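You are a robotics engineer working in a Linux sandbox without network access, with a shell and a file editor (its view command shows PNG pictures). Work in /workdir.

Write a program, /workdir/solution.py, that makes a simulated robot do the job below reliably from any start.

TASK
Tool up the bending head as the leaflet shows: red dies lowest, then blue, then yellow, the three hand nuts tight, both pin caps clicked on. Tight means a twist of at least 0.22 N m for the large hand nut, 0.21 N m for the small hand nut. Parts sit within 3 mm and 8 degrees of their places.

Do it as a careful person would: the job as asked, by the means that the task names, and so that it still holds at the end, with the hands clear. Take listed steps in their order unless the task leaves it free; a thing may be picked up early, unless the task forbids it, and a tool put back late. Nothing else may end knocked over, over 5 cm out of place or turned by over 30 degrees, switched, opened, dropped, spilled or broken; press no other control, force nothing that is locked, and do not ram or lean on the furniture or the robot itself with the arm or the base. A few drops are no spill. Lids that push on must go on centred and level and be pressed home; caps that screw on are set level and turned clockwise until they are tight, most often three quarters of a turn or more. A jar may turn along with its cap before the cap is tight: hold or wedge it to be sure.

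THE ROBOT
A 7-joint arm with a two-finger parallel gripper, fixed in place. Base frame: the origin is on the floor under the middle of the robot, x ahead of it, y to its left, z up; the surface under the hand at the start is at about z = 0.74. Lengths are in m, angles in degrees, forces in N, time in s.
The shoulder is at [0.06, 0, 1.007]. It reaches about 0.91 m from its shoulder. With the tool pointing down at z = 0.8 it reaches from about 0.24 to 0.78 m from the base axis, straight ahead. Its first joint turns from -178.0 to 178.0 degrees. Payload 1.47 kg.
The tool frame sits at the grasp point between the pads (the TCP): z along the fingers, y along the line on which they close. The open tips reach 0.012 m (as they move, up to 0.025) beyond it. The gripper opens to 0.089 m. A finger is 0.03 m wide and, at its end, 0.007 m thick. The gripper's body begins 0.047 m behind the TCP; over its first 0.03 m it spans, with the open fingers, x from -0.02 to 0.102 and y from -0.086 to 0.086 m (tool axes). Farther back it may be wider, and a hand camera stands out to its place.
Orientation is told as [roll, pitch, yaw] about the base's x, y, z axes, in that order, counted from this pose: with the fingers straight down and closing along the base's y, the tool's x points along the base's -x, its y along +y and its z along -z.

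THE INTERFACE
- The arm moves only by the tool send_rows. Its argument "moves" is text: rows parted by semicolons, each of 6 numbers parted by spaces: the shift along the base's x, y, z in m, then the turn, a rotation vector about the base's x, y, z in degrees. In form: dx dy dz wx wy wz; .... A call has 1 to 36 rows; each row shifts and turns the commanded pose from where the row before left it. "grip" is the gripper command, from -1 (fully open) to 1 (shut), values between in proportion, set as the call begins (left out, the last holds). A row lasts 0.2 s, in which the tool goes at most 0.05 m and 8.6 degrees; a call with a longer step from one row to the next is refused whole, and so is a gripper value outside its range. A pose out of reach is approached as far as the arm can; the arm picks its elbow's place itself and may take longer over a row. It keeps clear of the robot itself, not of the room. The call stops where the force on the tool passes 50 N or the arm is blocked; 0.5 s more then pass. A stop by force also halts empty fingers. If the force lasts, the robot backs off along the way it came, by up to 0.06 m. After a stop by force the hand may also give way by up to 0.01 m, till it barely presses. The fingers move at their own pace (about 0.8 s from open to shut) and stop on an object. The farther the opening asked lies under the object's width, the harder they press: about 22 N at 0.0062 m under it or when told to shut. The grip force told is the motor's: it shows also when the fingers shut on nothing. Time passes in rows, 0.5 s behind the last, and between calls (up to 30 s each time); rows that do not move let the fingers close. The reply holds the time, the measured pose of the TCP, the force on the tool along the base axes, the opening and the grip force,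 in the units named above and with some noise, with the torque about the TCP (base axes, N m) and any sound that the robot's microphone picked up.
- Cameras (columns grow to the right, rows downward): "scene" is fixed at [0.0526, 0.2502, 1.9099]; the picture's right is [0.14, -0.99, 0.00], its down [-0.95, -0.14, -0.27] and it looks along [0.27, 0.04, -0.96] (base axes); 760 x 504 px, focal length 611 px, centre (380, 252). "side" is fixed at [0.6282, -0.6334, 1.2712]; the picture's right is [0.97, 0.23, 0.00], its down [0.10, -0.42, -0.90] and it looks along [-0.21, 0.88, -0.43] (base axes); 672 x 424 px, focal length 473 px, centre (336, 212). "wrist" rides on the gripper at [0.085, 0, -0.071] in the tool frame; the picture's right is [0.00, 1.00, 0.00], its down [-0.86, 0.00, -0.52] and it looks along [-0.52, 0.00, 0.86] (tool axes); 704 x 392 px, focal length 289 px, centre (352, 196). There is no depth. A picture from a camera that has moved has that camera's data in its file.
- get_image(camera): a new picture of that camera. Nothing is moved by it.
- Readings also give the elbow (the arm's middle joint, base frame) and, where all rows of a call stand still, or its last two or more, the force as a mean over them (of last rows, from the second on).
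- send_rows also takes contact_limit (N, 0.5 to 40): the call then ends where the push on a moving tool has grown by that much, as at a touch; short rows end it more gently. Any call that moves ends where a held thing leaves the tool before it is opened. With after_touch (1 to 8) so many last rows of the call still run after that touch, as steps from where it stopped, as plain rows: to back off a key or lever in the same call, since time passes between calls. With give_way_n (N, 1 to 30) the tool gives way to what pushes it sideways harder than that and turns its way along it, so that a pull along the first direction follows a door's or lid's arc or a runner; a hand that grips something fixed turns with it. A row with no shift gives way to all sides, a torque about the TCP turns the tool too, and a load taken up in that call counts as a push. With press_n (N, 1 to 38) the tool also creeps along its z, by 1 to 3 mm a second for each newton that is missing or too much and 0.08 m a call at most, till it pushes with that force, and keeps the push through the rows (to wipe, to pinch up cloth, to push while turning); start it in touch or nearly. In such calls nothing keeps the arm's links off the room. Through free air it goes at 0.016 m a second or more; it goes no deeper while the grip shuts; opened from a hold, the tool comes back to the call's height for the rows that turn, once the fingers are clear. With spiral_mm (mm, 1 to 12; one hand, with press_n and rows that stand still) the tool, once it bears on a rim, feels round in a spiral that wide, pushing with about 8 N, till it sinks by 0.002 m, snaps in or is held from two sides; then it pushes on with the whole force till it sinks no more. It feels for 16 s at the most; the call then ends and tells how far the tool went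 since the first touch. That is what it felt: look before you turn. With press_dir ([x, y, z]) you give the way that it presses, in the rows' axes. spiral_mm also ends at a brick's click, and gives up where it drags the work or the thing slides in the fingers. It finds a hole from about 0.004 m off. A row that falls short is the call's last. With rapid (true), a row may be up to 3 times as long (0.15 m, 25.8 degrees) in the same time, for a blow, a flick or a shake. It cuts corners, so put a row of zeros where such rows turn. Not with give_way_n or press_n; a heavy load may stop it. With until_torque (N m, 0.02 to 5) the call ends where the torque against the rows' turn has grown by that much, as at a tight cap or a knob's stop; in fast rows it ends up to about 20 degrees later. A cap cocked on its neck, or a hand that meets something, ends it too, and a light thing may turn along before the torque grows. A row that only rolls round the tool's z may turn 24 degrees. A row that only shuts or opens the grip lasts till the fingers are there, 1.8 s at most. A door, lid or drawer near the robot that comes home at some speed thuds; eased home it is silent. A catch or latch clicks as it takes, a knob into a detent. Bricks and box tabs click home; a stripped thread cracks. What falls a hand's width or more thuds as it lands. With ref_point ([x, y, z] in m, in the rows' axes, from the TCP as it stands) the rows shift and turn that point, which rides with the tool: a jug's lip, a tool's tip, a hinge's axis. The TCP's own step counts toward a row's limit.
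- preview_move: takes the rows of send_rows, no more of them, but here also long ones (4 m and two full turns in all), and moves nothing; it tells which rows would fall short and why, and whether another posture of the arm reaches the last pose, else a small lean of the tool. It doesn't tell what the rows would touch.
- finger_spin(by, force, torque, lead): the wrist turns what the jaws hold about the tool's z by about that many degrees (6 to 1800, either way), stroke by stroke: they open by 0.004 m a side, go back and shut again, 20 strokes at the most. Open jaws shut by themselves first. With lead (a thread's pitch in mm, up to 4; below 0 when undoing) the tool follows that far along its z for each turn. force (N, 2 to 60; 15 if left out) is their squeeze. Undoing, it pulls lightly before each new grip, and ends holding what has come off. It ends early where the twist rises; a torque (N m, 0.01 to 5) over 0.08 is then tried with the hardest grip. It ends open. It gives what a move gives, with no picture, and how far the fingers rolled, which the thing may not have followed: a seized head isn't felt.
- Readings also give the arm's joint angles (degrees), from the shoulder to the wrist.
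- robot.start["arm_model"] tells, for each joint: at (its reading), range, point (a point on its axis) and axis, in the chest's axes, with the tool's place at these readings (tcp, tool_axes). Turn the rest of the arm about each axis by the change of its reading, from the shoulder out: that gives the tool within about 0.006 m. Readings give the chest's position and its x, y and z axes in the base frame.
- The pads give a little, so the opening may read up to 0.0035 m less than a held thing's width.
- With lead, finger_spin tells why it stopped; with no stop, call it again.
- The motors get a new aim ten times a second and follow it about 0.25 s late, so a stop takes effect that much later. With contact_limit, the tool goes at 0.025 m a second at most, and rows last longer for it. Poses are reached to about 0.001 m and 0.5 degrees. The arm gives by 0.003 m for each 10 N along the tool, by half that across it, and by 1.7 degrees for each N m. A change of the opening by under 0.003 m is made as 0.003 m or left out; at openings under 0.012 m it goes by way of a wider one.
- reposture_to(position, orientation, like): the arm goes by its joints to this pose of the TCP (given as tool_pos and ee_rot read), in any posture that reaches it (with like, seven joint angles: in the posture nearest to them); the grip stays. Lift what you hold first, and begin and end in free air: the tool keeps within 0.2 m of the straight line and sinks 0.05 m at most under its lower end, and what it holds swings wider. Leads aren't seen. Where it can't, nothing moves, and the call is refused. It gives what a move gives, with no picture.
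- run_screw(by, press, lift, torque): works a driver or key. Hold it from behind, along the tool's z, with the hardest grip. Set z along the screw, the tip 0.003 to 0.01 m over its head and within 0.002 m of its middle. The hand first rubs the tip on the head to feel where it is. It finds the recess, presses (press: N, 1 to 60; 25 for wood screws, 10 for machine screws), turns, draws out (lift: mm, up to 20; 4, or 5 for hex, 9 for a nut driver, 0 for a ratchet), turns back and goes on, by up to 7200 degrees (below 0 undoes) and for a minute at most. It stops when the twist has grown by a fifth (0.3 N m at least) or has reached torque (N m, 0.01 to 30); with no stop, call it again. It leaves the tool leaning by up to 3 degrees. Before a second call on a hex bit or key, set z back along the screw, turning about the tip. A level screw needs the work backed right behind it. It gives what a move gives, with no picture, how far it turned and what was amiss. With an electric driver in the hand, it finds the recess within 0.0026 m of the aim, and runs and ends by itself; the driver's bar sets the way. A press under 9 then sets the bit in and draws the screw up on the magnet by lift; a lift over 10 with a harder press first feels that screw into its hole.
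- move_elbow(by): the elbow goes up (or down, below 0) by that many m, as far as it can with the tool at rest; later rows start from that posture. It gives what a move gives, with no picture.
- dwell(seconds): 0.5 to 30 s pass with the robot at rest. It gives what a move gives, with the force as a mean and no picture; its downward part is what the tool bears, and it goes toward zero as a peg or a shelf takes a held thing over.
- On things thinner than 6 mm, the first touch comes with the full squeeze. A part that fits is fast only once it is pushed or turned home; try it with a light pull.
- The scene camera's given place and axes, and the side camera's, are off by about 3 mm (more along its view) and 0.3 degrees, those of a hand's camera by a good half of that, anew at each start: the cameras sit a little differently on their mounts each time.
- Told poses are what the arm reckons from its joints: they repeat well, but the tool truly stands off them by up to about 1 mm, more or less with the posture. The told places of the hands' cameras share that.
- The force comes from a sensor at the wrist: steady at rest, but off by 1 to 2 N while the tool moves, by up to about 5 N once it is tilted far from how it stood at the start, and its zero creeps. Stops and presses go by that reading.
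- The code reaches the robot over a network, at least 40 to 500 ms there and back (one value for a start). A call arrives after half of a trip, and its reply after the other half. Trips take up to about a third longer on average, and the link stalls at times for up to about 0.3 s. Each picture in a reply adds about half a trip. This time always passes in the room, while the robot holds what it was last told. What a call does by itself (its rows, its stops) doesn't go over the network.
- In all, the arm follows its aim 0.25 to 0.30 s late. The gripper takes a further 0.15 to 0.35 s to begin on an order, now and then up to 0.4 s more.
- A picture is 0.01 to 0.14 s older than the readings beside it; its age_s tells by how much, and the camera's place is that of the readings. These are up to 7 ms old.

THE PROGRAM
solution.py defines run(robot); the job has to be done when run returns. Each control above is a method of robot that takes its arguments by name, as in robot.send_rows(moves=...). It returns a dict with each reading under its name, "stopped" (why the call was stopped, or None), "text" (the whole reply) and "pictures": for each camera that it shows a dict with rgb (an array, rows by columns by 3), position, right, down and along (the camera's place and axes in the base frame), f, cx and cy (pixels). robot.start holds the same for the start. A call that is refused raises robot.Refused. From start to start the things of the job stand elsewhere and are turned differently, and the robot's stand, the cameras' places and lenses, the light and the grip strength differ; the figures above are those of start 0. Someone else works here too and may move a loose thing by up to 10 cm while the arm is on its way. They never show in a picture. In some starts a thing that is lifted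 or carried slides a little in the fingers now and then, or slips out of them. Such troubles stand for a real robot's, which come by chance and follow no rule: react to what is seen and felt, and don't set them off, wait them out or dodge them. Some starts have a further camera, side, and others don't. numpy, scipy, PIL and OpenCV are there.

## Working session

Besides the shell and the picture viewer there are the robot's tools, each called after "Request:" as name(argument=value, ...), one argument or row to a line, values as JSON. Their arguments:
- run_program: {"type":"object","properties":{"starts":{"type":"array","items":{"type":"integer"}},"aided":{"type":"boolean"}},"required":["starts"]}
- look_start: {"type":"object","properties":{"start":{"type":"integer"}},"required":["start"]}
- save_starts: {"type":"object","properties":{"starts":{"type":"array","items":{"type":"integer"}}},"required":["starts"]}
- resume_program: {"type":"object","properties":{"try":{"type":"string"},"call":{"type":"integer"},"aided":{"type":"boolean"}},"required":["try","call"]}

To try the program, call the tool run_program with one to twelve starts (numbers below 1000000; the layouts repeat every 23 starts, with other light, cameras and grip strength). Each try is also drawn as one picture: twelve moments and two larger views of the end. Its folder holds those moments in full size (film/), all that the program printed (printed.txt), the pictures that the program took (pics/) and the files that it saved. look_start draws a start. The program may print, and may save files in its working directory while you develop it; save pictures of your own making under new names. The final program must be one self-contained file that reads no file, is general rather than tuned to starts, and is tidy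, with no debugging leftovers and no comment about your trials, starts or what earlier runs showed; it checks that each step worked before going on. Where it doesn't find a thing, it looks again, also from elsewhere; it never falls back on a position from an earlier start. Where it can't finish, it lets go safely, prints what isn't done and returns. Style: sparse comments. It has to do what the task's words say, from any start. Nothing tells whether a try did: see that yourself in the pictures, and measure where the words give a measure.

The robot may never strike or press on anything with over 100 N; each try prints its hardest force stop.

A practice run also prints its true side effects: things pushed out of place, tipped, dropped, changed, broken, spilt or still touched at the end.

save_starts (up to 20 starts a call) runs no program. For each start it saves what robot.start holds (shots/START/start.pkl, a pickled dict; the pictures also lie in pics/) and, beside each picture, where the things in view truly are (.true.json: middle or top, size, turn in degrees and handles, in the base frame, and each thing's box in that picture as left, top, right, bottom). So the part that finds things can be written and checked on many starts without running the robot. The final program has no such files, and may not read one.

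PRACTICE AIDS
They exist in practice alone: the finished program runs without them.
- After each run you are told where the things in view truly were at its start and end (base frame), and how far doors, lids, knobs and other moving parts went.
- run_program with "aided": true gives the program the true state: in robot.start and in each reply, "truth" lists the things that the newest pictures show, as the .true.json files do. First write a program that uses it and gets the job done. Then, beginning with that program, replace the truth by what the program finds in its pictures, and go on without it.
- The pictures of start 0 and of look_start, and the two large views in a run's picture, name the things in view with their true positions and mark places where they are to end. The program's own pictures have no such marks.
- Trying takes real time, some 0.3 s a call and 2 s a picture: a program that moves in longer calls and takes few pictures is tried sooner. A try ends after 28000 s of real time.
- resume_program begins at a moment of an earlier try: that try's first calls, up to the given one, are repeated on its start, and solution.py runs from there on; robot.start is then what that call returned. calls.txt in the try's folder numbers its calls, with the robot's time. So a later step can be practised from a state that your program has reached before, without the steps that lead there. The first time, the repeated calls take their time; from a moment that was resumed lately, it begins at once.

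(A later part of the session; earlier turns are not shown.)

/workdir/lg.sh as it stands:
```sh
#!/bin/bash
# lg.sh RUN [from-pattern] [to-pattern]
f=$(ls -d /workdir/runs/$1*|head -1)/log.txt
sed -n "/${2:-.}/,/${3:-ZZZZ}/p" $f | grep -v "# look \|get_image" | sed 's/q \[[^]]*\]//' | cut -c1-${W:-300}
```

```bash
cd /workdir && ls runs; for f in runs/*/log.txt; do grep -H "# grip.*bend die" $f | grep -v "w 7[0-9]" | cut -c1-200; done
```

```text
003_start0
004_start0
005_start0
006_start0
007_start0
008_start0
009_start0
010_start0
011_start0
012_start0
013_start0
014_start0
015_start1
015_start2
015_start3
015_start4
016_start4
017_start1
018_start1
019_start10
019_start11
019_start12
019_start13
019_start14
019_start15
019_start4
019_start5
019_start6
019_start7
019_start8
019_start9
020_start6
021_start12
021_start13
021_start16
021_start17
021_start2
021_start20
021_start21
021_start4
021_start8
021_start9
runs/009_start0/log.txt:   # grip red bend die [-80. 136.  15.] (array([ 51., 643., 777.,   4.,  -0.,  -0.]), 0.0, True, 68) 0.1s
runs/009_start0/log.txt:   # grip red bend die [-80. 135.  15.] (array([ 51., 642., 777.,   4.,  -0.,  -0.]), 0.0, True, 68) 0.0s
runs/009_start0/log.txt:   # grip blue bend die [-454. -128.   13.] (array([ 95., 583., 773.,  -4.,  -0.,   0.]), 0.0, True, 68) 0.0s
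runs/009_start0/log.txt:   # grip blue bend die [-454. -129.   13.] (array([ 95., 583., 773.,  -4.,  -0.,   0.]), 0.0, True, 68) 0.0s
runs/009_start0/log.txt:   # grip yellow bend die [-178.   67.   11.] (array([ 62., 600., 769., -94.,   0.,   0.]), 0.0, True, 68) 0.0s
runs/009_start0/log.txt:   # grip yellow bend die [-179.   67.   11.] (array([ 62., 600., 769., -94.,   0.,   0.]), 0.0, True, 68) 0.0s
runs/015_start1/log.txt:   # grip red bend die [-236.   60.   15.] (array([  70.,  678.,  777., -110.,    0.,    0.]), 0.0, True, 68) 0.1s
runs/015_start1/log.txt:   # grip red bend die [-237.   59.   15.] (array([  70.,  678.,  777., -110.,    0.,    0.]), 0.0, True, 68) 0.1s
runs/015_start1/log.txt:   # grip red bend die [-260.   39.   15.] (array([  72.,  672.,  777., -132.,    0.,    0.]), 0.0, True, 68) 0.0s
runs/015_start1/log.txt:   # grip red bend die [-260.   39.   15.] (array([  72.,  671.,  777., -131.,    0.,    0.]), 0.0, True, 68) 0.1s
runs/015_start1/log.txt:   # grip blue bend die [-131. -174.   13.] (array([ 69., 417., 773.,   6.,  -0.,  -0.]), 0.0, True, 68) 0.0s
runs/015_start1/log.txt:   # grip blue bend die [-131. -174.   13.] (array([ 69., 417., 773.,   6.,  -0.,  -0.]), 0.0, True, 68) 0.0s
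runs/015_start1/log.txt:   # grip yellow bend die [-132.  151.   11.] (array([ 59., 722., 766., -13.,  -2.,  -8.]), 58.0, False, 68) 0.1s
runs/015_start1/log.txt:   # grip yellow bend die [-132.  151.   11.] (array([ 59., 722., 766., -13.,  -2.,  -8.]), 58.0, False, 68) 0.1s
runs/015_start1/log.txt:   # grip yellow bend die [-200.   60.   11.] (array([ 67., 660., 769., -45.,  -0.,   0.]), 0.0, True, 68) 0.0s
runs/015_start1/log.txt:   # grip yellow bend die [-200.   61.   11.] (array([ 67., 661., 769., -45.,  -0.,   0.]), 0.0, True, 68) 0.0s
runs/015_start1/log.txt:   # grip yellow bend die [-213.   66.   11.] (array([ 67., 671., 769., -48.,  -0.,   0.]), 0.0, True, 68) 0.0s
runs/015_start1/log.txt:   # grip yellow bend die [-213.   66.   11.] (array([ 68., 671., 769., -48.,  -0.,   0.]), 0.0, True, 68) 0.0s
runs/015_start2/log.txt:   # grip red bend die [  27. -143.   15.] (array([ 40., 470., 777., 130.,   0.,  -0.]), 0.0, True, 63) 0.1s
runs/015_start2/log.txt:   # grip red bend die [  27. -143.   15.] (array([ 40., 470., 777., 130.,   0.,  -0.]), 0.0, True, 63) 0.1s
runs/015_start2/log.txt:   # grip red bend die [  27. -143.   15.] (array([ 40., 470., 777., 130.,   0.,  -0.]), 0.0, True, 63) 0.1s
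runs/015_start2/log.txt:   # grip red bend die [  27. -142.   15.] (array([ 40., 470., 777., 130.,   0.,  -0.]), 0.0, True, 63) 0.1s
runs/015_start2/log.txt:   # grip blue bend die [-511. -102.   13.] (array([ 90., 717., 773., -20.,  -0.,   0.]), 0.0, False, 68) 0.0s
runs/015_start2/log.txt:   # grip blue bend die [-511. -102.   13.] (array([ 90., 717., 773., -20.,  -0.,   0.]), 0.0, False, 68) 0.0s
runs/015_start2/log.txt:   # grip blue bend die [-440. -100.   13.] (array([ 85., 670., 773., 135.,   0.,  -0.]), 0.0, True, 68) 0.0s
runs/015_start2/log.txt:   # grip blue bend die [-441. -100.   13.] (array([ 85., 671., 773., 135.,   0.,  -0.]), 0.0, True, 68) 0.0s
runs/015_start2/log.txt:   # grip yellow bend die [-264.   92.   11.] (array([ 65., 747., 766., -24.,  -3.,  -7.]), 58.0, False, 68) 0.1s
runs/015_start2/log.txt:   # grip yellow bend die [-264.   92.   11.] (array([ 65., 747., 766., -25.,  -3.,  -7.]), 58.0, False, 68) 0.1s
runs/015_start2/log.txt:   # grip yellow bend die [-240. -100.   11.] (array([ 69., 560., 769., 106.,   0.,  -0.]), 0.0, True, 68) 0.0s
runs/015_start2/log.txt:   # grip yellow bend die [-240.  -99.   11.] (array([ 69., 561., 769., 105.,   0.,  -0.]), 0.0, True, 68) 0.0s
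runs/015_start3/log.txt:   # grip red bend die [-168.    3.   15.] (array([ 24., 542., 769.,  65.,  -0.,  -0.]), 50.0, False, 84) 0.2s
runs/015_start3/log.txt:   # grip red bend die [-169.    3.   15.] (array([ 24., 543., 769.,  65.,  -0.,  -0.]), 50.0, False, 84) 0.1s
runs/015_start3/log.txt:   # grip red bend die [-200.   80.   15.] (array([ 24., 620., 777., -24.,  -0.,   0.]), 0.0, True, 68) 0.1s
runs/015_start3/log.txt:   # grip red bend die [-201.   80.   15.] (array([ 24., 620., 777., -24.,  -0.,   0.]), 0.0, True, 68) 0.1s
runs/015_start3/log.txt:   # grip blue bend die [-446. -135.   13.] (array([ 54., 608., 773., -25.,  -0.,   0.]), 0.0, True, 68) 0.0s
runs/015_start3/log.txt:   # grip blue bend die [-446. -135.   13.] (array([ 54., 608., 773., -25.,  -0.,   0.]), 0.0, True, 68) 0.0s
runs/015_start3/log.txt:   # grip yellow bend die [-259.   -4.   11.] (array([ 32., 574., 769.,  16.,  -0.,  -0.]), 0.0, True, 68) 0.0s
runs/015_start3/log.txt:   # grip yellow bend die [-255.  -17.   11.] (array([ 32., 567., 769., 130.,   0.,  -0.]), 0.0, True, 68) 0.0s
runs/015_start3/log.txt:   # grip yellow bend die [-255.  -17.   11.] (array([ 32., 567., 769., 130.,   0.,  -0.]), 0.0, True, 68) 0.0s
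runs/015_start4/log.txt:   # grip red bend die [-121.  126.   15.] (array([ -7., 666., 777., -23.,  -0.,   0.]), 0.0, True, 68) 0.1s
runs/015_start4/log.txt:   # grip red bend die [-121.  125.   15.] (array([ -7., 665., 777., -23.,  -0.,   0.]), 0.0, True, 68) 0.1s
runs/015_start4/log.txt:   # grip red bend die [-100.  140.   15.] (array([ -8., 684., 777., -63.,  -0.,   0.]), 0.0, True, 68) 0.1s
runs/015_start4/log.txt:   # grip red bend die [-101.  139.   15.] (array([ -8., 684., 777., -63.,  -0.,   0.]), 0.0, True, 68) 0.1s
runs/015_start4/log.txt:   # grip red bend die [-101.  139.   15.] (array([ -8., 683., 777., -64.,  -0.,   0.]), 0.0, True, 68) 0.1s
runs/015_start4/log.txt:   # grip red bend die [-102.  139.   15.] (array([ -8., 684., 777., -64.,  -0.,   0.]), 0.0, True, 68) 0.1s
runs/015_start4/log.txt:   # grip red bend die [ 100. -180.   15.] (array([-40., 465., 777.,  37.,  -0.,  -0.]), 0.0, True, 68) 0.1s
runs/015_start4/log.txt:   # grip red bend die [ 100. -179.   15.] (array([-40., 466., 777.,  40.,  -0.,  -0.]), 0.0, True, 68) 0.1s
runs/015_start4/log.txt:   # grip red bend die [ 100. -180.   15.] (array([-40., 465., 777.,  37.,  -0.,  -0.]), 0.0, True, 68) 0.1s
runs/015_start4/log.txt:   # grip red bend die [ 100. -180.   15.] (array([-40., 465., 777.,  40.,  -0.,  -0.]), 0.0, True, 68) 0.1s
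runs/015_start4/log.txt:   # grip red bend die [ 100. -180.   15.] (array([-40., 465., 777.,  40.,  -0.,  -0.]), 0.0, True, 68) 0.1s
runs/015_start4/log.txt:   # grip red bend die [ 100. -181.   15.] (array([-40., 465., 777.,  40.,  -0.,  -0.]), 0.0, True, 68) 0.1s
runs/019_start10/log.txt:   # grip red bend die [-124.  129.   15.] (array([ 51., 690., 763., -97.,   0.,   0.]), 0.0, True, 63) 0.2s
runs/019_start10/log.txt:   # grip red bend die [-124.  130.   15.] (array([ 51., 690., 763., -97.,   0.,   0.]), 0.0, True, 63) 0.2s
runs/019_start10/log.txt:   # grip blue bend die [-429. -125.   13.] (array([  86.,  573.,  763., -121.,    0.,    0.]), 0.0, True, 68) 0.2s
runs/019_start10/log.txt:   # grip blue bend die [-430. -126.   13.] (array([  86.,  573.,  763., -121.,    0.,    0.]), 0.0, True, 68) 0.2s
runs/019_start10/log.txt:   # grip yellow bend die [-414.   97.   11.] (array([ 74., 748., 765.,  12.,   2.,  -8.]), 58.0, False, 68) 0.4s
runs/019_start10/log.txt:   # grip yellow bend die [-414.   97.   11.] (array([ 74., 748., 765.,  12.,   2.,  -8.]), 58.0, False, 68) 0.3s
runs/019_start10/log.txt:   # grip yellow bend die [-380.   20.   11.] (array([  74.,  665.,  763., -139.,    0.,    0.]), 0.0, True, 68) 0.1s
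runs/019_start10/log.txt:   # grip yellow bend die [-380.   20.   11.] (array([  74.,  665.,  763., -139.,    0.,    0.]), 0.0, True, 68) 0.1s
runs/019_start11/log.txt:   # grip red bend die [-191.  -65.   15.] (array([ 46., 538., 763., -39.,  -0.,   0.]), 0.0, True, 68) 0.4s
runs/019_start11/log.txt:   # grip red bend die [-192.  -64.   15.] (array([ 46., 539., 763., -39.,  -0.,   0.]), 0.0, True, 68) 0.1s
runs/019_start11/log.txt:   # grip blue bend die [-439. -182.   13.] (array([ 68., 696., 763.,   2.,  -0.,  -0.]), 50.0, False, 68) 0.2s
runs/019_start11/log.txt:   # grip blue bend die [-439. -183.   13.] (array([ 68., 696., 763.,   3.,  -0.,  -0.]), 50.0, False, 68) 0.2s
runs/019_start11/log.txt:   # grip blue bend die [-400. -160.   13.] (array([ 65., 664., 763., 131.,   0.,  -0.]), 0.0, True, 68) 0.2s
runs/019_start11/log.txt:   # grip blue bend die [-401. -159.   13.] (array([ 65., 666., 763., 131.,   0.,  -0.]), 0.0, True, 68) 0.1s
runs/019_start11/log.txt:   # grip blue bend die [ 80. 160.  13.] (array([ 11., 611., 763.,  79.,  -0.,  -0.]), 0.0, True, 68) 0.3s
runs/019_start11/log.txt:   # grip blue bend die [ 81. 159.  13.] (array([ 11., 610., 763.,  79.,  -0.,  -0.]), 0.0, True, 68) 0.3s
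runs/019_start11/log.txt:   # grip blue bend die [ 80. 160.  13.] (array([ 11., 609., 763.,  48.,  -0.,  -0.]), 0.0, True, 68) 0.0s
runs/019_start11/log.txt:   # grip blue bend die [ 76. 162.  13.] (array([ 11., 612., 763.,  46.,  -0.,  -0.]), 0.0, True, 68) 0.1s
runs/019_start11/log.txt:   # grip yellow bend die [-223.  126.   11.] (array([ 37., 703., 763., -23.,  -0.,   0.]), 0.0, True, 68) 0.1s
runs/019_start11/log.txt:   # grip yellow bend die [-223.  126.   11.] (array([ 37., 703., 763., -23.,  -0.,   0.]), 0.0, True, 68) 0.1s
runs/019_start11/log.txt:   # grip yellow bend die [-223.  126.   11.] (array([ 37., 703., 763., -23.,  -0.,   0.]), 0.0, True, 68) 0.1s
runs/019_start11/log.txt:   # grip yellow bend die [-160.  169.   11.] (array([ 31., 703., 763., -24.,  -0.,   0.]), 0.0, True, 68) 0.1s
runs/019_start11/log.txt:   # grip yellow bend die [-160.  169.   11.] (array([ 31., 703., 763., -24.,  -0.,   0.]), 0.0, True, 68) 0.1s
runs/019_start12/log.txt:   # grip red bend die [-297.   36.   15.] (array([ 77., 645., 763.,   5.,  -0.,  -0.]), 0.0, False, 68) 0.1s
runs/019_start12/log.txt:   # grip red bend die [-297.   37.   15.] (array([ 77., 645., 763.,   5.,  -0.,  -0.]), 0.0, False, 68) 0.1s
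runs/019_start12/log.txt:   # grip red bend die [-260.   20.   15.] (array([  75.,  611.,  763., -143.,    0.,    0.]), 0.0, True, 68) 0.1s
runs/019_start12/log.txt:   # grip red bend die [-261.   20.   15.] (array([  75.,  612.,  763., -143.,    0.,    0.]), 0.0, True, 68) 0.1s
runs/019_start12/log.txt:   # grip blue bend die [ -12. -148.   13.] (array([ 53., 364., 763.,  91.,   0.,  -0.]), 0.0, True, 63) 0.4s
runs/019_start12/log.txt:   # grip blue bend die [ -12. -148.   13.] (array([ 53., 364., 763.,  92.,   0.,  -0.]), 0.0, True, 63) 0.4s
runs/019_start12/log.txt:   # grip blue bend die [-200.  -80.   13.] (array([ 75., 487., 763., -30.,  -0.,   0.]), 0.0, True, 68) 0.2s
runs/019_start12/log.txt:   # grip blue bend die [-201.  -81.   13.] (array([ 75., 487., 763., -30.,  -0.,   0.]), 0.0, True, 68) 0.0s
runs/019_start12/log.txt:   # grip yellow bend die [-165.   39.   11.] (array([ 66., 593., 763.,  48.,  -0.,  -0.]), 50.0, False, 68) 0.3s
runs/019_start12/log.txt:   # grip yellow bend die [-165.   54.   11.] (array([ 66., 602., 759.,  42.,  -0.,  -0.]), 50.0, False, 84) 0.3s
runs/019_start12/log.txt:   # grip yellow bend die [-200.   40.   11.] (array([ 69., 596., 763., -52.,  -0.,   0.]), 0.0, True, 68) 0.2s
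runs/019_start12/log.txt:   # grip yellow bend die [-200.   40.   11.] (array([ 69., 595., 763., -52.,  -0.,   0.]), 0.0, True, 68) 0.1s
runs/019_start13/log.txt:   # grip red bend die [ 29. 144.  15.] (array([ 25., 689., 764.,  14.,  -0.,  -0.]), 0.0, True, 68) 0.1s
runs/019_start13/log.txt:   # grip red bend die [ 29. 144.  15.] (array([ 25., 688., 764.,  14.,  -0.,  -0.]), 0.0, True, 68) 0.1s
runs/019_start14/log.txt:   # grip red bend die [-72. 133.  15.] (array([ 16., 596., 763.,  47.,  -0.,  -0.]), 0.0, True, 63) 0.2s
runs/019_start14/log.txt:   # grip red bend die [-72. 134.  15.] (array([ 16., 596., 763.,  47.,  -0.,  -0.]), 0.0, True, 63) 0.3s
runs/019_start14/log.txt:   # grip red bend die [-72. 134.  15.] (array([ 16., 596., 763.,  47.,  -0.,  -0.]), 0.0, True, 63) 0.3s
runs/019_start14/log.txt:   # grip red bend die [-152.  148.   15.] (array([ 23., 638., 763.,  45.,  -0.,  -0.]), 0.0, True, 68) 0.1s
runs/019_start14/log.txt:   # grip red bend die [-152.  148.   15.] (array([ 23., 637., 763.,  45.,  -0.,  -0.]), 0.0, True, 68) 0.1s
runs/019_start14/log.txt:   # grip blue bend die [-286. -184.   13.] (array([ 57., 463., 763., -79.,  -0.,   0.]), 0.0, True, 68) 0.2s
runs/019_start14/log.txt:   # grip blue bend die [-287. -184.   13.] (array([ 57., 463., 763., -79.,  -0.,   0.]), 0.0, True, 68) 0.1s
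runs/019_start14/log.txt:   # grip blue bend die [-268. -166.   13.] (array([ 53., 464., 763.,  18.,  -0.,  -0.]), 0.0, False, 68) 0.1s
runs/019_start14/log.txt:   # grip blue bend die [-269. -166.   13.] (array([ 54., 464., 763.,  18.,  -0.,  -0.]), 0.0, False, 68) 0.1s
runs/019_start14/log.txt:   # grip blue bend die [-260. -160.   13.] (array([  52.,  459.,  763., -131.,    0.,    0.]), 0.0, True, 68) 0.1s
runs/019_start14/log.txt:   # grip blue bend die [-260. -160.   13.] (array([  53.,  459.,  763., -131.,    0.,    0.]), 0.0, True, 68) 0.0s
runs/019_start14/log.txt:   # grip blue bend die [-200.   80.   13.] (array([ 30., 597., 763., -33.,  -0.,   0.]), 0.0, True, 68) 0.1s
runs/019_start14/log.txt:   # grip blue bend die [-201.   85.   13.] (array([ 30., 601., 763., -24.,  -0.,   0.]), 0.0, True, 68) 0.1s
runs/019_start14/log.txt:   # grip yellow bend die [-213.  -39.   11.] (array([ 38., 507., 763., -62.,  -0.,   0.]), 0.0, True, 68) 0.2s
runs/019_start14/log.txt:   # grip yellow bend die [-213.  -39.   11.] (array([ 38., 507., 763., -62.,  -0.,   0.]), 0.0, True, 68) 0.1s
runs/019_start15/log.txt:   # grip red bend die [-196.  -13.   15.] (array([ 71., 545., 763., -21.,  -0.,   0.]), 0.0, True, 68) 0.1s
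runs/019_start15/log.txt:   # grip red bend die [-196.  -14.   15.] (array([ 71., 544., 763., -21.,  -0.,   0.]), 0.0, True, 68) 0.1s
runs/019_start15/log.txt:   # grip red bend die [-196.  -14.   15.] (array([ 71., 544., 763., -21.,  -0.,   0.]), 0.0, True, 68) 0.2s
runs/019_start15/log.txt:   # grip red bend die [-262.  -86.   15.] (array([ 81., 516., 763., -28.,  -0.,   0.]), 0.0, True, 63) 0.1s
runs/019_start15/log.txt:   # grip red bend die [-262.  -87.   15.] (array([ 81., 516., 763., -27.,  -0.,   0.]), 0.0, True, 63) 0.1s
runs/019_start4/log.txt:   # grip red bend die [-121.  126.   15.] (array([ -6., 662., 763.,   2.,  -0.,  -0.]), 50.0, False, 68) 0.1s
runs/019_start4/log.txt:   # grip red bend die [-121.  125.   15.] (array([ -7., 662., 763.,   3.,  -0.,  -0.]), 50.0, False, 68) 0.1s
runs/019_start4/log.txt:   # grip red bend die [-118.  125.   15.] (array([ -7., 662., 763.,   9.,  -0.,  -0.]), 50.0, False, 68) 0.3s
runs/019_start4/log.txt:   # grip red bend die [-118.  124.   15.] (array([ -7., 662., 763.,   9.,  -0.,  -0.]), 50.0, False, 68) 0.6s
runs/019_start5/log.txt:   # grip red bend die [-222.  -65.   15.] (array([  9., 433., 763., 123.,   0.,  -0.]), 0.0, True, 68) 0.2s
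runs/019_start5/log.txt:   # grip red bend die [-222.  -65.   15.] (array([  9., 434., 763., 123.,   0.,  -0.]), 0.0, True, 68) 0.3s
runs/019_start5/log.txt:   # grip blue bend die [-241. -168.   13.] (array([ 15., 334., 763.,  81.,  -0.,  -0.]), 0.0, True, 68) 0.2s
runs/019_start5/log.txt:   # grip blue bend die [-225. -168.   13.] (array([  14.,  332.,  763., -113.,    0.,    0.]), 0.0, True, 68) 0.0s
runs/019_start5/log.txt:   # grip blue bend die [-225. -168.   13.] (array([  14.,  332.,  763., -113.,    0.,    0.]), 0.0, True, 68) 0.0s
runs/019_start5/log.txt:   # grip blue bend die [-200.    0.   13.] (array([  6., 488., 763.,  -6.,  -0.,   0.]), 0.0, True, 68) 0.1s
runs/019_start6/log.txt:   # grip red bend die [-296.  194.   15.] (array([ 67., 752., 767.,  29.,   8., -14.]), 66.0, False, 68) 0.1s
runs/019_start6/log.txt:   # grip red bend die [-296.  195.   15.] (array([ 67., 753., 767.,  29.,   8., -14.]), 66.0, False, 68) 0.5s
runs/019_start6/log.txt:   # grip red bend die [-320.  -20.   15.] (array([ 77., 578., 764.,  79.,  -0.,  -0.]), 0.0, True, 68) 0.2s
runs/019_start6/log.txt:   # grip red bend die [-321.  -20.   15.] (array([ 77., 578., 764.,  79.,  -0.,  -0.]), 0.0, True, 68) 0.2s
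runs/019_start6/log.txt:   # grip blue bend die [-214.  -47.   13.] (array([ 69., 502., 764.,  59.,  -0.,  -0.]), 0.0, True, 68) 0.4s
runs/019_start6/log.txt:   # grip blue bend die [-214.  -47.   13.] (array([ 69., 502., 764.,  58.,  -0.,  -0.]), 0.0, True, 68) 0.2s
runs/019_start6/log.txt:   # grip blue bend die [-200.  -20.   13.] (array([ 67., 519., 764., -22.,  -0.,   0.]), 0.0, True, 68) 0.1s
runs/019_start6/log.txt:   # grip blue bend die [-200.  -19.   13.] (array([ 67., 521., 764., -23.,  -0.,   0.]), 0.0, True, 68) 0.2s
runs/019_start6/log.txt:   # grip blue bend die [-200.  -40.   13.] (array([ 67., 501., 764.,   8.,  -0.,  -0.]), 0.0, True, 68) 0.2s
runs/019_start6/log.txt:   # grip blue bend die [-204.  -34.   13.] (array([ 67., 507., 764.,   7.,  -0.,  -0.]), 0.0, True, 68) 0.0s
runs/019_start6/log.txt:   # grip yellow bend die [-207.   91.   11.] (array([ 63., 635., 764.,  -6.,  -0.,   0.]), 0.0, False, 68) 0.1s
runs/019_start6/log.txt:   # grip yellow bend die [-207.   90.   11.] (array([ 63., 634., 764.,  -6.,  -0.,   0.]), 0.0, False, 68) 0.0s
runs/019_start6/log.txt:   # grip yellow bend die [-200.  100.   11.] (array([ 62., 640., 764., 145.,   0.,  -0.]), 0.0, True, 68) 0.2s
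runs/019_start6/log.txt:   # grip yellow bend die [-199.  101.   11.] (array([ 62., 641., 764., 145.,   0.,  -0.]), 0.0, True, 68) 0.3s
runs/019_start6/log.txt:   # grip yellow bend die [-200.    0.   11.] (array([ 66., 538., 764., -21.,  -0.,   0.]), 0.0, True, 68) 0.1s
runs/019_start6/log.txt:   # grip yellow bend die [-200.    0.   11.] (array([ 66., 538., 764., -21.,  -0.,   0.]), 0.0, True, 68) 0.0s
runs/019_start7/log.txt:   # grip red bend die [-197. -102.   15.] (array([ 24., 476., 763., -33.,  -0.,   0.]), 0.0, True, 68) 0.2s
runs/019_start7/log.txt:   # grip red bend die [-198. -102.   15.] (array([ 25., 477., 763., -33.,  -0.,   0.]), 0.0, True, 68) 0.2s
runs/019_start8/log.txt:   # grip red bend die [  4. 127.  15.] (array([ 44., 639., 763.,  22.,  -0.,  -0.]), 0.0, False, 68) 0.1s
runs/019_start8/log.txt:   # grip red bend die [  4. 127.  15.] (array([ 44., 638., 763.,  22.,  -0.,  -0.]), 0.0, False, 68) 0.1s
runs/019_start8/log.txt:   # grip red bend die [-200.  120.   15.] (array([  62.,  660.,  763., -146.,    0.,    0.]), 0.0, True, 68) 0.1s
runs/019_start8/log.txt:   # grip red bend die [-201.  121.   15.] (array([  62.,  662.,  763., -146.,    0.,    0.]), 0.0, True, 68) 0.3s
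runs/019_start8/log.txt:   # grip blue bend die [-281. -145.   13.] (array([ 82., 452., 763.,  54.,  -0.,  -0.]), 0.0, True, 68) 0.1s
runs/019_start8/log.txt:   # grip blue bend die [-281. -145.   13.] (array([ 82., 452., 763.,  54.,  -0.,  -0.]), 0.0, True, 68) 0.1s
runs/019_start9/log.txt:   # grip red bend die [-318.  -72.   15.] (array([  86.,  638.,  763., -108.,    0.,    0.]), 0.0, True, 68) 0.3s
runs/019_start9/log.txt:   # grip red bend die [-311. -145.   15.] (array([ 90., 579., 763., -97.,   0.,   0.]), 0.0, True, 68) 0.2s
runs/019_start9/log.txt:   # grip red bend die [-311. -145.   15.] (array([ 90., 579., 763., -97.,   0.,   0.]), 0.0, True, 68) 0.2s
runs/021_start4/log.txt:   # grip red bend die [-77. 148.  36.] [ -10.  699.  787. -120.   -0.   -0.] cost 26 w 30 skew 0 stops 3 open 42
runs/021_start4/log.txt:   # grip red bend die [-193.  119.   36.] [ -0. 658. 783. -85. -50.  -4.] cost 27 w 30 skew 0 stops 2 open 42
runs/021_start4/log.txt:   # grip red bend die [-241.  115.   25.] [  3. 656. 780. -87.  30.   2.] cost 44 w 30 skew 0 stops 4 open 37
runs/021_start4/log.txt:   # grip red bend die [-193.  120.   25.] [ -0. 659. 778. -82. -11.  -2.] cost 27 w 30 skew 0 stops 3 open 37
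runs/021_start4/log.txt:   # grip red bend die [-211.  -28.   25.] [   1.  511.  774. -130.    8.   -7.] cost 26 w 30 skew 0 stops 3 open 42
runs/021_start4/log.txt:   # grip red bend die [-243. -102.   25.] [  6. 425. 779.  -4.  -3. -50.] cost 61 w 30 skew 0 stops 4 open 37
runs/021_start4/log.txt:   # grip red bend die [-240. -144.   25.] [  6. 397. 774.  -4.   0.  10.] cost 26 w 30 skew 0 stops 3 open 42
```

```bash
cd /workdir && W=200 ./lg.sh 019_start8 "grip red bend" "grip blue" | head -40; grep -h "# hold.*bend\|SETBACK\|left the tool" runs/019_start{8,9,11,12,14,15}/log.txt | cut -c1-150 | head -50
```

```text
   # grip red bend die [  4. 127.  15.] (array([ 44., 639., 763.,  22.,  -0.,  -0.]), 0.0, False, 68) 0.1s
33 75.3 pick 1 {'grip': -0.53} [ -0.4  66.9 235.4] F [0.4, -0.3, -0.3] M [0.06, 0.04, 0.01] w 67.9 0.0  
34 78.1 travel 10  [  1.8 130.8  93.2] F [-0.2, -0.4, 0.0] M [0.07, -0.03, 0.0] w 67.9 0.0  
   # grip red bend die [  4. 127.  15.] (array([ 44., 638., 763.,  22.,  -0.,  -0.]), 0.0, False, 68) 0.1s
36 80.2 line 2  [  1.8 130.1  61.2] F [-0.1, -0.5, 0.1] M [0.08, -0.01, 0.0] w 67.9 0.1  
37 82.6 line 8 {'contact_limit': 6.0} [  1.9 130.   22.6] F [0.0, -0.1, 0.0] M [0.02, 0.01, -0.01] w 67.9 0.0  
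38 84.6 pick 1 {'grip': 1.0} [  1.5 130.3  22.9] F [1.1, -0.6, 0.0] M [-0.01, 0.05, 0.04] w 56.0 21.7  
39 85.8 line 2  [  2.2 129.7  34.9] F [-0.1, -0.2, -5.5] M [0.07, 0.0, 0.0] w 56.0 21.9  
40 89.4 travel 12  [-203.2  122.9   82.1] F [-0.2, -0.3, -5.3] M [0.07, 0.0, -0.01] w 56.0 22.1  
41 90.5 line 2  [-203.7  122.3   35.7] F [-0.4, -0.4, -5.0] M [0.08, -0.03, 0.0] w 56.0 21.9  
42 92.4 line 6 {'contact_limit': 4.0} [-203.6  122.8   22.9] F [-0.2, -0.3, -2.9] M [0.08, -0.02, 0.01] w 56.0 21.6  
43 93.8 let_go 1 {'grip': -0.49} [-203.2  122.4   21.1] F [0.1, -0.4, 0.2] M [0.06, 0.02, -0.01] w 65.5 0.0  
44 95.3 line 4  [-203.3  122.6   66.3] F [-0.1, -0.3, 0.1] M [0.05, -0.02, 0.0] w 65.5 0.2  
   # grip red bend die [-200.  120.   15.] (array([  62.,  660.,  763., -146.,    0.,    0.]), 0.0, True, 68) 0.1s
45 96.9 pick 1 {'grip': -0.53} [-203.2  122.7   66.5] F [-0.1, -0.3, 0.1] M [0.04, -0.02, -0.01] w 68.9 0.0  
46 103.8 travel 30  [-203.8  122.6   92.5] F [-0.2, -0.3, 0.2] M [0.05, -0.02, 0.0] w 68.9 0.0  
   # grip red bend die [-201.  121.   15.] (array([  62.,  662.,  763., -146.,    0.,    0.]), 0.0, True, 68) 0.3s
48 106.4 line 2  [-205.1  123.7   60.8] F [-0.1, 0.0, -0.4] M [0.0, -0.01, -0.01] w 68.9 0.0  
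49 108.8 line 8 {'contact_limit': 6.0} [-205.   123.8   22.2] F [-0.1, -0.3, 0.2] M [0.05, 0.0, 0.01] w 68.9 0.1  
50 110.8 pick 1 {'grip': 1.0} [-204.9  123.8   22.6] F [0.1, -0.3, 0.2] M [0.03, 0.01, 0.0] w 56.0 21.8  
51 112.1 line 2  [-204.7  123.    36.4] F [-0.5, -0.3, -5.4] M [0.05, -0.03, -0.01] w 56.0 21.7  
52 118.4 travel 26  [ -0.3   4.  181.1] F [0.0, -0.3, -5.2] M [0.0, 0.01, -0.01] w 56.0 21.8  
   # off [ 0.14 -0.29  1.5   0.28 -0.    0.34]
   # hold red bend die change(tool) [ 0.82 -0.63 -0.64] [-0.    0.   -0.03] 0.98
54 119.7 line 1  [  0.9   3.2 170.7] F [0.1, -0.4, -5.0] M [0.01, 0.02, 0.0] w 56.0 22.3  
55 124.4 lower 20 {'contact_limit': 5.0} [ 0.8  2.8 99.3] F [-0.1, -0.4, -5.1] M [0.01, -0.01, 0.0] w 56.0 21.9  
   # lower red bend die end [ 0.68  3.1  61.94] short 38 True calls 1
56 125.8 let_go 1 {'grip': -0.4} [ 0.8  3.  99.6] F [0.0, -0.5, 0.1] M [0.07, 0.01, 0.0] w 61.6 0.2  
57 127.9 line 7  [  0.7   3.1 190.8] F [0.1, -0.3, -0.1] M [0.04, 0.02, -0.01] w 61.6 0.2  
58 129.9 travel 6  [ -0.9 -41.3 215. ] F [-0.1, -0.3, 0.1] M [0.05, 0.0, 0.0] w 61.6 0.1  
   # seat red bend die [ 0.2  -0.21  0.43  0.    0.    0.12] 0.98
   # STATE 1 call 59
   # grip blue bend die [-281. -145.   13.] (array([ 82., 452., 763.,  54.,  -0.,  -0.]), 0.0, True, 68) 0.1s
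   # hold red bend die change(tool) [ 0.82 -0.63 -0.64] [-0.    0.   -0.03] 0.98
67 148.4 travel 18  [-27.9  -1.  189.1] F [-0.4, -0.4, -0.2] M [0.06, -0.04, 0.0] w 0.0 17.2 q [ 37   9  11 112  -2  59  -4] ['stopped in row 14: the 
   # RECOVER the move was stopped: stopped in row 14: the held thing left the tool; the commanded pose is now the measured one
43 109.3 travel 18  [-33.4  -1.9 183. ] F [0.4, 0.0, -0.1] M [-0.01, 0.07, 0.01] w 0.0 22.5 q [ 32  24  30  96 -13  63  26] ['stopped in row 14: the h
   # RECOVER the move was stopped: stopped in row 14: the held thing left the tool; the commanded pose is now the measured one
   # hold red bend die change(tool) [-0.23  0.33  0.1 ] [-0.    0.   -0.11] 0.99
   # hold blue bend die change(tool) [-1.53  0.71 -0.01] [  0.07 -25.67   0.33] 0.96
   # hold blue bend die change(tool) [-0.32 -0.1   0.41] [ -0.19 -11.88  -0.14] 0.98
   # hold blue bend die change(tool) [2.75 0.73 4.74] [-1.23 14.74  0.37] 0.21
   # hold blue bend die change(tool) [0.49 0.4  0.14] [0.  0.  0.1] 0.99
   # hold yellow bend die change(tool) [-0.26  0.48  0.32] [ 0.   -0.   -0.05] 1.00
177 320.6 travel 36  [-357.3  -66.4   97.8] F [0.1, 0.2, -0.1] M [-0.02, 0.02, -0.01] w 15.7 1.9 q [ 45  49  18  68 -15  65  18] ['stopped in row 4: t
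   # RECOVER the move was stopped: stopped in row 4: the held thing left the tool; the commanded pose is now the measured one
388 701.7 travel 12  [220.7 -98.9  60.8] F [-0.2, -0.1, -0.2] M [0.01, -0.05, -0.01] w 0.0 20.2 q [  1  -5  -5 155  -1  30  -9] ['stopped in row 1: th
   # RECOVER the move was stopped: stopped in row 1: the held thing left the tool; the commanded pose is now the measured one
   # hold red bend die change(tool) [ 0.1  -0.33 -0.47] [-0.   -0.   -0.06] 0.99
   # hold blue bend die change(tool) [-1.71 -0.01  2.59] [ -0.36 -23.8    0.53] 0.65
   # hold blue bend die change(tool) [-0.67 -0.43 -3.08] [ 0.52 -4.84  0.23] 0.94
   # hold blue bend die change(tool) [ 0.28 -0.28 -0.29] [-0.   -0.   -0.02] 0.99
   # hold yellow bend die change(tool) [-0.47 -0.66  0.03] [  0.17 -19.28   0.35] 0.98
   # hold yellow bend die change(tool) [ 0.18  0.44 -0.46] [-0.03 -0.    0.08] 0.99
   # hold red bend die change(tool) [ 0.1  -0.27 -0.22] [0.   0.   0.05] 0.98
78 157.6 travel 20  [-183.2  -78.1  112.8] F [-0.4, -0.6, -0.2] M [0.08, -0.07, 0.0] w 0.0 17.8 q [  9   8  29 128  -6  44  56] ['stopped in row 9: th
   # RECOVER the move was stopped: stopped in row 9: the held thing left the tool; the commanded pose is now the measured one
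   # hold blue bend die change(tool) [-0.52 -0.07  4.91] [ -1.71 -24.83   3.23] 0.32
   # hold blue bend die change(tool) [-0.06  0.06 -0.06] [-0.    0.   -0.12] 0.99
   # hold yellow bend die change(tool) [-0.09 -0.2  -0.  ] [-0.    0.   -0.06] 1.00
175 335.4 travel 16  [-200.4  110.4  133.5] F [-0.2, -0.3, 0.3] M [0.04, -0.05, 0.0] w 15.2 1.9 q [  3  41  36  82 -25  65 -85] ['stopped in row 6: th
   # RECOVER the move was stopped: stopped in row 6: the held thing left the tool; the commanded pose is now the measured one
308 587.1 travel 27  [159.8 -33.5  99.7] F [0.1, -0.7, 0.1] M [0.11, -0.01, 0.02] w 0.0 22.6 q [-34   1  26 140  -1  40 -25] ['stopped in row 6: the h
   # RECOVER the move was stopped: stopped in row 6: the held thing left the tool; the commanded pose is now the measured one
55 109.5 travel 16  [-71.6  -2.7 196.7] F [-1.2, -1.4, 8.0] M [-0.01, -0.05, -0.04] w 18.4 5.5 q [ 32  11  28 110  -6  59  15] ['stopped in row 12: th
   # RECOVER the move was stopped: stopped in row 12: the held thing left the tool; the commanded pose is now the measured one
```

```bash
cd /workdir && for s in 2 4 9 12 13 16 17 20 21; do echo "== $s"; grep -h -B2 "left the tool\|slipped" runs/021_start$s/log.txt | sed 's/q \[[^]]*\]//; s/M \[[^]]*\]//' | cut -c1-190 | grep -v "STATE\|SETBACK\|^--" | head -12; done
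```

```text
== 2
== 4
38 95.7 grasp 1 {'grip': 1.0} [-123.5  127.4   31.1] F [-0.9, 0.0, 0.2]  w 71.9 22.1  
39 97.8 line 6  [-123.4  126.8   74.9] F [-0.1, -0.1, -5.6]  w 71.6 21.2  
40 101.3 travel 16  [-64.   76.5 175.7] F [-0.1, 0.4, 0.0]  w 0.0 17.5  ['heard: thud', 'stopped in row 9: the held thing left the tool; the commanded pose is now the measured one']
== 9
== 12
== 13
338 829.6 line 2  [233.  150.7  65.6] F [0.3, 0.4, -0.1]  w 82.4 0.2  
339 831.9 line 8 {'contact_limit': 6.0} [251.2 157.2  32.9] F [0.3, 0.5, -0.1]  w 82.4 0.1  
340 833.6 grasp 1 {'grip': 1.0} [250.5 156.8  30.3] F [-0.2, -0.2, -1.0]  w 28.1 25.6  ['stopped in row 1: the held thing left the tool; the commanded pose is now the measured one']
== 16
== 17
== 20
== 21
```

```bash
cd /workdir && grep -h "# lower\|# seat" runs/021_start*/log.txt | python3 -c "
import sys,re,collections
import numpy as np
L=collections.defaultdict(list);S=collections.defaultdict(list)
for l in sys.stdin:
    m=re.match(r'\s*# lower (.*) end.*calls (\d+)',l)
    if m: L[m[1]].append(int(m[2])); continue
    m=re.match(r'\s*# seat (.*) \[(.*)\] (\S+)',l)
    if m: S[m[1]].append(list(map(float,m[2].split()))+[float(m[3])])
for k in L:
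    s=np.array(S[k]); print(k.ljust(20),''.join(map(str,L[k])).ljust(20),'xy %.1f z %.1f..%.1f yaw %.1f..%.1f score>=%.2f'%(np.hypot(s[:,0],s[:,1]).max(),s[:,2].min(),s[:,2].max(),s[:,5].min(),s[:,5].max(),s[:,6].min()))
"
```

```text
red bend die         31113513             xy 0.7 z -0.0..0.7 yaw -1.6..14.8 score>=0.88
blue bend die        1111111              xy 0.3 z -0.3..0.2 yaw -0.4..0.7 score>=0.95
yellow bend die      1111111              xy 0.5 z -0.2..0.2 yaw -0.6..0.1 score>=0.95
drive pin            111131133            xy 0.9 z -0.3..3.0 yaw 0.0..0.0 score>=0.84
red clamp die        1111113              xy 1.0 z -1.1..0.5 yaw -0.3..0.6 score>=0.82
blue clamp die       1111111              xy 0.7 z -1.5..-0.7 yaw -0.5..0.4 score>=0.97
yellow clamp die     1131111              xy 0.8 z -1.2..-0.5 yaw 0.1..0.6 score>=0.98
red wiper die        1111111              xy 0.6 z 0.6..0.9 yaw -2.3..1.6 score>=0.93
blue wiper die       3111111              xy 0.5 z 0.4..1.1 yaw -0.2..0.1 score>=0.92
yellow wiper die     3111111              xy 0.6 z 0.3..1.1 yaw -0.3..0.3 score>=0.96
red pressure die     1111111              xy 0.5 z -0.8..-0.1 yaw -0.5..0.8 score>=0.98
blue pressure die    1113113              xy 0.6 z -0.7..0.4 yaw -0.1..0.3 score>=0.97
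yellow pressure die  1111111              xy 0.9 z -0.5..0.2 yaw -0.1..0.2 score>=0.97
pin cap              11113111113111       xy 0.4 z 0.1..1.0 yaw 0.0..0.0 score>=0.80
small hand nut       1111111              xy 0.4 z -0.6..1.9 yaw 15.2..23.1 score>=0.73
tie bar              1111111              xy 0.8 z -0.4..0.1 yaw -0.3..0.1 score>=0.95
large hand nut       11111111111111111    xy 1.0 z -0.0..3.1 yaw 29.5..38.7 score>=0.65
```

```bash
cd /workdir && python3 - <<'E'
import re,glob
for f in sorted(glob.glob('runs/021_*/log.txt')):
    mx={}; stops=[]
    for l in open(f):
        m=re.match(r'(\d+) \S+ (\w+) .*q \[([^]]*)\](.*)',l)
        if not m: continue
        q=list(map(int,m[3].split())); k='grasp' if m[2]=='grasp' else 'all'
        mx[k]=max(mx.get(k,0),q[3]); mx['q3']=max(mx.get('q3',0),abs(q[2]))
        if 'stopped' in m[4] and 'touch' not in m[4] and 'left the' not in m[4] and m[2]!='spin' or 'short' in m[4]: stops.append((m[1],m[2],q,m[4][:170]))
    print(f,mx)
    for s in stops[:4]: print('   ',*s)
E
```

```text
runs/021_start12/log.txt {'all': 164, 'q3': 45, 'grasp': 164}
    358 finger_spin [28, 11, 15, 116, -3, 54, 63]  ['fingers rolled: 132.0', 'strokes: 3', 'stopped: the twist at the wrist rose to the torque asked for']
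    398 finger_spin [33, 11, 18, 113, -5, 57, 62]  ['fingers rolled: 62.0', 'strokes: 3', 'stopped: the twist at the wrist rose to the torque asked for']
    423 finger_spin [31, 21, 12, 100, -4, 60, 48]  ['fingers rolled: 108.0', 'strokes: 3', 'stopped: the twist at the wrist rose to the torque asked for']
runs/021_start13/log.txt {'all': 171, 'q3': 61, 'grasp': 156}
    326 finger_spin [17, 22, 0, 99, 0, 58, 40]  ['fingers rolled: 109.0', 'strokes: 3', 'stopped: the twist at the wrist rose to the torque asked for']
    380 finger_spin [16, 18, 7, 103, -2, 59, 31]  ['fingers rolled: 109.0', 'strokes: 3', 'stopped: the twist at the wrist rose to the torque asked for']
    418 finger_spin [23, 34, -7, 78, 4, 68, 81]  ['fingers rolled: 85.0', 'strokes: 3', 'stopped: the twist at the wrist rose to the torque asked for']
runs/021_start16/log.txt {'all': 170, 'q3': 32, 'grasp': 106}
runs/021_start17/log.txt {'all': 177, 'q3': 146, 'grasp': 158}
    345 finger_spin [-81, -48, 96, 110, 51, 73, 86]  ['fingers rolled: 85.0', 'strokes: 3', 'stopped: the twist at the wrist rose to the torque asked for']
    385 finger_spin [-73, -44, 95, 110, 47, 72, 72]  ['fingers rolled: 85.0', 'strokes: 3', 'stopped: the twist at the wrist rose to the torque asked for']
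    410 finger_spin [-94, -54, 100, 92, 54, 81, 65]  ['fingers rolled: 85.0', 'strokes: 3', 'stopped: the twist at the wrist rose to the torque asked for']
runs/021_start2/log.txt {'all': 165, 'q3': 50, 'grasp': 133}
    361 finger_spin [34, 30, 5, 89, -2, 62, 56]  ['fingers rolled: 108.0', 'strokes: 3', 'stopped: the twist at the wrist rose to the torque asked for']
    416 finger_spin [38, 30, 8, 86, -5, 65, 55]  ['fingers rolled: 109.0', 'strokes: 3', 'stopped: the twist at the wrist rose to the torque asked for']
    433 start_thread [32, 30, 16, 86, -8, 66, 1]  ['stopped in row 2: the torque grew by the amount asked; the commanded pose is now the measured one']
    437 finger_spin [17, 34, 36, 85, -21, 68, -112]  ['fingers rolled: 0.0', 'strokes: 2', 'stopped: the twist at the wrist rose to the torque asked for']
runs/021_start20/log.txt {'all': 173, 'q3': 39, 'grasp': 151}
    339 finger_spin [6, 16, -9, 109, 3, 55, 62]  ['fingers rolled: 133.0', 'strokes: 3', 'stopped: the twist at the wrist rose to the torque asked for']
    394 finger_spin [10, 17, -5, 104, 2, 59, 58]  ['fingers rolled: 63.0', 'strokes: 3', 'stopped: the twist at the wrist rose to the torque asked for']
    421 finger_spin [4, 27, -8, 89, 4, 64, 45]  ['fingers rolled: 109.0', 'strokes: 3', 'stopped: the twist at the wrist rose to the torque asked for']
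runs/021_start21/log.txt {'all': 175, 'q3': 45, 'grasp': 171}
    329 finger_spin [20, 15, 7, 110, -3, 55, 47]  ['fingers rolled: 108.0', 'strokes: 3', 'stopped: the twist at the wrist rose to the torque asked for']
    374 finger_spin [23, 12, 11, 111, -3, 57, 47]  ['fingers rolled: 108.0', 'strokes: 3', 'stopped: the twist at the wrist rose to the torque asked for']
    399 finger_spin [22, 26, 6, 91, -3, 64, 34]  ['fingers rolled: 108.0', 'strokes: 3', 'stopped: the twist at the wrist rose to the torque asked for']
runs/021_start4/log.txt {'all': 178, 'q3': 140, 'grasp': 163}
    142 line [-64, -69, 111, 166, 176, 49, -98]  ['out of reach, approached as far as the arm can: row 8 (row 8: joint 5 at its end (1 is at the shoulder); short by 0.007 m and 1.0 degrees)']
    143 line [-66, -68, 111, 165, 175, 49, -99]  ['out of reach, approached as far as the arm can: row 4 (row 4: joint 5 at its end (1 is at the shoulder); short by 0.004 m and 1.0 degrees)']
    145 line [-62, -67, 110, 168, 175, 48, -99]  ["out of reach, approached as far as the arm can: row 2 (row 2: the arm would meet the robot's body; short by 0.014 m and 0.0 degrees)"]
    146 travel [-58, -51, 89, 167, 163, 40, -113]  ["out of reach, approached as far as the arm can: row 2 (row 2: the arm would meet the robot's body; short by 0.015 m and 0.0 degrees)"]
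runs/021_start8/log.txt {'all': 162, 'q3': 31}
runs/021_start9/log.txt {'all': 169, 'q3': 53, 'grasp': 150}
    352 finger_spin [31, 20, 19, 103, -7, 58, 22]  ['fingers rolled: 86.0', 'strokes: 3', 'stopped: the twist at the wrist rose to the torque asked for']
    405 finger_spin [42, 22, 14, 98, -6, 61, 68]  ['fingers rolled: 85.0', 'strokes: 3', 'stopped: the twist at the wrist rose to the torque asked for']
    445 finger_spin [41, 30, 7, 84, -4, 66, 59]  ['fingers rolled: 63.0', 'strokes: 3', 'stopped: the twist at the wrist rose to the torque asked for']
```

```bash
cd /workdir && grep "#" runs/021_start4/log.txt | grep -v "# look\|STATE\|# off" | cut -c1-200 | head -40; ls runs/021_start4/*.jpg | xargs -n1 basename | tr '\n' ' '; cat dev/m.py
```

```text
   # head [ 599.65 -199.5   739.71] -89.92050711899036 [ 4.14 -4.64 -0.29  0.    0.   -0.24] lens [-0.26  0.5  -2.19 -0.08  0.12 -0.02] [('head', 0.85), ('leaflet', 0.94)]
   # grip red bend die [-120.  125.   15.] [ -6. 671. 771.  68.  -0.  -0.] cost 0 w 72 skew 0 stops 0 open 84
   # SETBACK the move was stopped: stopped in row 9: the held thing left the tool; the commanded pose is now the measured one
   # seat red bend die None
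   # suspects red bend die [[-77.0, 147.0, 36.0]] 2.2s
   # examine red bend die (array([-77., 148.,  36.]), 'down', array([-0.,  1., -0.]), '0.60', np.True_) 93.9s
   # grip red bend die [-77. 148.  36.] [ -10.  699.  787. -120.   -0.   -0.] cost 26 w 30 skew 0 stops 3 open 42
   # hold red bend die change(tool) (array([-0.57,  0.58,  0.28]), array([ 0.  , -0.01,  0.25])) 0.67
   # setdown red bend die [-192.  120.   36.] down [-0.  1. -0.] 17s
   # suspects red bend die [[-194.0, 120.0, 36.0], [-273.0, 72.0, 15.0]] 2.5s
   # examine red bend die (array([-193.,  119.,   36.]), 'down', array([-0.,  1.,  0.]), '0.66', np.True_) 11.2s
   # grip red bend die [-193.  119.   36.] [ -0. 658. 783. -85. -50.  -4.] cost 27 w 30 skew 0 stops 2 open 42
   # hold red bend die change(tool) (array([-0.39, -0.49,  0.98]), array([-0.37, 17.87, -0.75])) 0.67
   # setdown red bend die [-192.  120.   36.] down [-0.  1. -0.] 11s
   # suspects red bend die [[-224.0, 117.0, 36.0]] 1.5s
   # examine red bend die (array([-241.,  115.,   25.]), 'down', array([ 0.88,  0.48, -0.  ]), '0.62', np.True_) 49.9s
   # grip red bend die [-241.  115.   25.] [  3. 656. 780. -87.  30.   2.] cost 44 w 30 skew 0 stops 4 open 37
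   # hold red bend die change(tool) (array([0.39, 0.23, 1.  ]), array([ 1.75,  5.99, -0.85])) 0.72
   # setdown red bend die [-192.  120.   24.] down [ 0.88  0.48 -0.  ] 13s
   # suspects red bend die [[-193.0, 120.0, 24.0]] 2.4s
   # examine red bend die (array([-193.,  120.,   25.]), 'down', array([0.88, 0.47, 0.01]), '0.66', np.True_) 12.3s
   # grip red bend die [-193.  120.   25.] [ -0. 659. 778. -82. -11.  -2.] cost 27 w 30 skew 0 stops 3 open 37
   # hold red bend die change(tool) (array([1.9 , 2.74, 2.57]), array([-7.31, 18.66, -5.05])) 0.58
   # setdown red bend die [-216.  -24.   24.] down [ 0.88  0.48 -0.  ] 21s
   # suspects red bend die [[-207.0, -32.0, 36.0], [-219.0, 59.0, 15.0]] 5.2s
   # examine red bend die (array([-211.,  -28.,   25.]), 'down', array([0.88, 0.47, 0.  ]), '0.58', np.True_) 80.3s
   # grip red bend die [-211.  -28.   25.] [   1.  511.  774. -130.    8.   -7.] cost 26 w 30 skew 0 stops 3 open 42
   # hold red bend die change(tool) (array([-0.38,  0.37,  0.49]), array([-0.77, -8.51, -0.05])) 0.59
   # setdown red bend die [-240. -144.   36.] down [-0.  1. -0.] 16s
   # SETBACK the move was stopped: None
   # seat red bend die None
   # suspects red bend die [] 1.0s
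   # suspects red bend die [[-242.0, -102.0, 24.0], [-223.0, 56.0, 15.0], [-223.0, 56.0, 15.0]] 3.1s
   # examine red bend die (array([-243., -102.,   25.]), 'down', array([ 0.88,  0.48, -0.  ]), '0.55', np.True_) 47.5s
   # grip red bend die [-243. -102.   25.] [  6. 425. 779.  -4.  -3. -50.] cost 61 w 30 skew 0 stops 4 open 37
   # hold red bend die change(tool) False 0.49
   # setdown red bend die [-240. -144.   24.] down [ 0.88  0.48 -0.  ] 10s
   # suspects red bend die [[-240.0, -144.0, 24.0]] 1.1s
   # examine red bend die (array([-240., -144.,   25.]), 'down', array([0.88, 0.48, 0.01]), '0.58', np.True_) 53.1s
   # grip red bend die [-240. -144.   25.] [  6. 397. 774.  -4.   0.  10.] cost 26 w 30 skew 0 stops 3 open 42
0020_calib.jpg 0022_look.jpg 0024_look.jpg 0026_look.jpg 0028_look.jpg 0030_look.jpg 0032_look.jpg 0035_look.jpg 0040_rec.jpg 0045_noseat.jpg 0047_look.jpg 0053_exam_red_bend_die.jpg 0060_hold_red_bend_die.jpg 0067_look.jpg 0073_exam_red_bend_die.jpg 0080_hold_red_bend_die.jpg 0087_look.jpg 0093_exam_red_bend_die.jpg 0100_hold_red_bend_die.jpg 0107_look.jpg 0113_exam_red_bend_die.jpg 0120_hold_red_bend_die.jpg 0127_look.jpg 0133_exam_red_bend_die.jpg 0140_hold_red_bend_die.jpg 0146_rec.jpg 0149_noseat.jpg 0151_look.jpg 0153_look.jpg 0159_exam_red_bend_die.jpg 0166_hold_red_bend_die.jpg 0173_look.jpg 0179_exam_red_bend_die.jpg 0186_hold_red_bend_die.jpg 0193_look.jpg 0198_rec.jpg import sys,cv2,numpy as np
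# usage: m.py out cols width [crop x0,y0,x1,y1 fractions] files...
out,cols,w=sys.argv[1],int(sys.argv[2]),int(sys.argv[3]); a=sys.argv[4:]; crop=(0,0,1,1)
if ',' in a[0]: crop=list(map(float,a.pop(0).split(',')))
ims=[]
for f in a:
    im=cv2.imread(f); H,W=im.shape[:2]; im=im[int(crop[1]*H):int(crop[3]*H),int(crop[0]*W):int(crop[2]*W)]
    h=int(im.shape[0]*w/im.shape[1]) if not ims else ims[0].shape[0]
    im=cv2.resize(im,(w,h),interpolation=cv2.INTER_AREA if w<im.shape[1] else cv2.INTER_CUBIC); cv2.putText(im,f[-34:],(3,12),0,.42,(255,255,255),1); ims.append(im)
while len(ims)%cols: ims.append(ims[0]*0)
cv2.imwrite(out,np.vstack([np.hstack(ims[i:i+cols]) for i in range(0,len(ims),cols)]))
```

```bash
cd /workdir/runs/021_start4 && python3 ../../dev/m.py ../../tmp/a.png 3 460 0.2,0.2,0.8,1 0053_exam* 0060_hold* 0080_hold* 0093_exam* 0100_hold* 0120_hold* 0133_exam* 0140_hold* 0166_hold*
```

```text
(no output)
```

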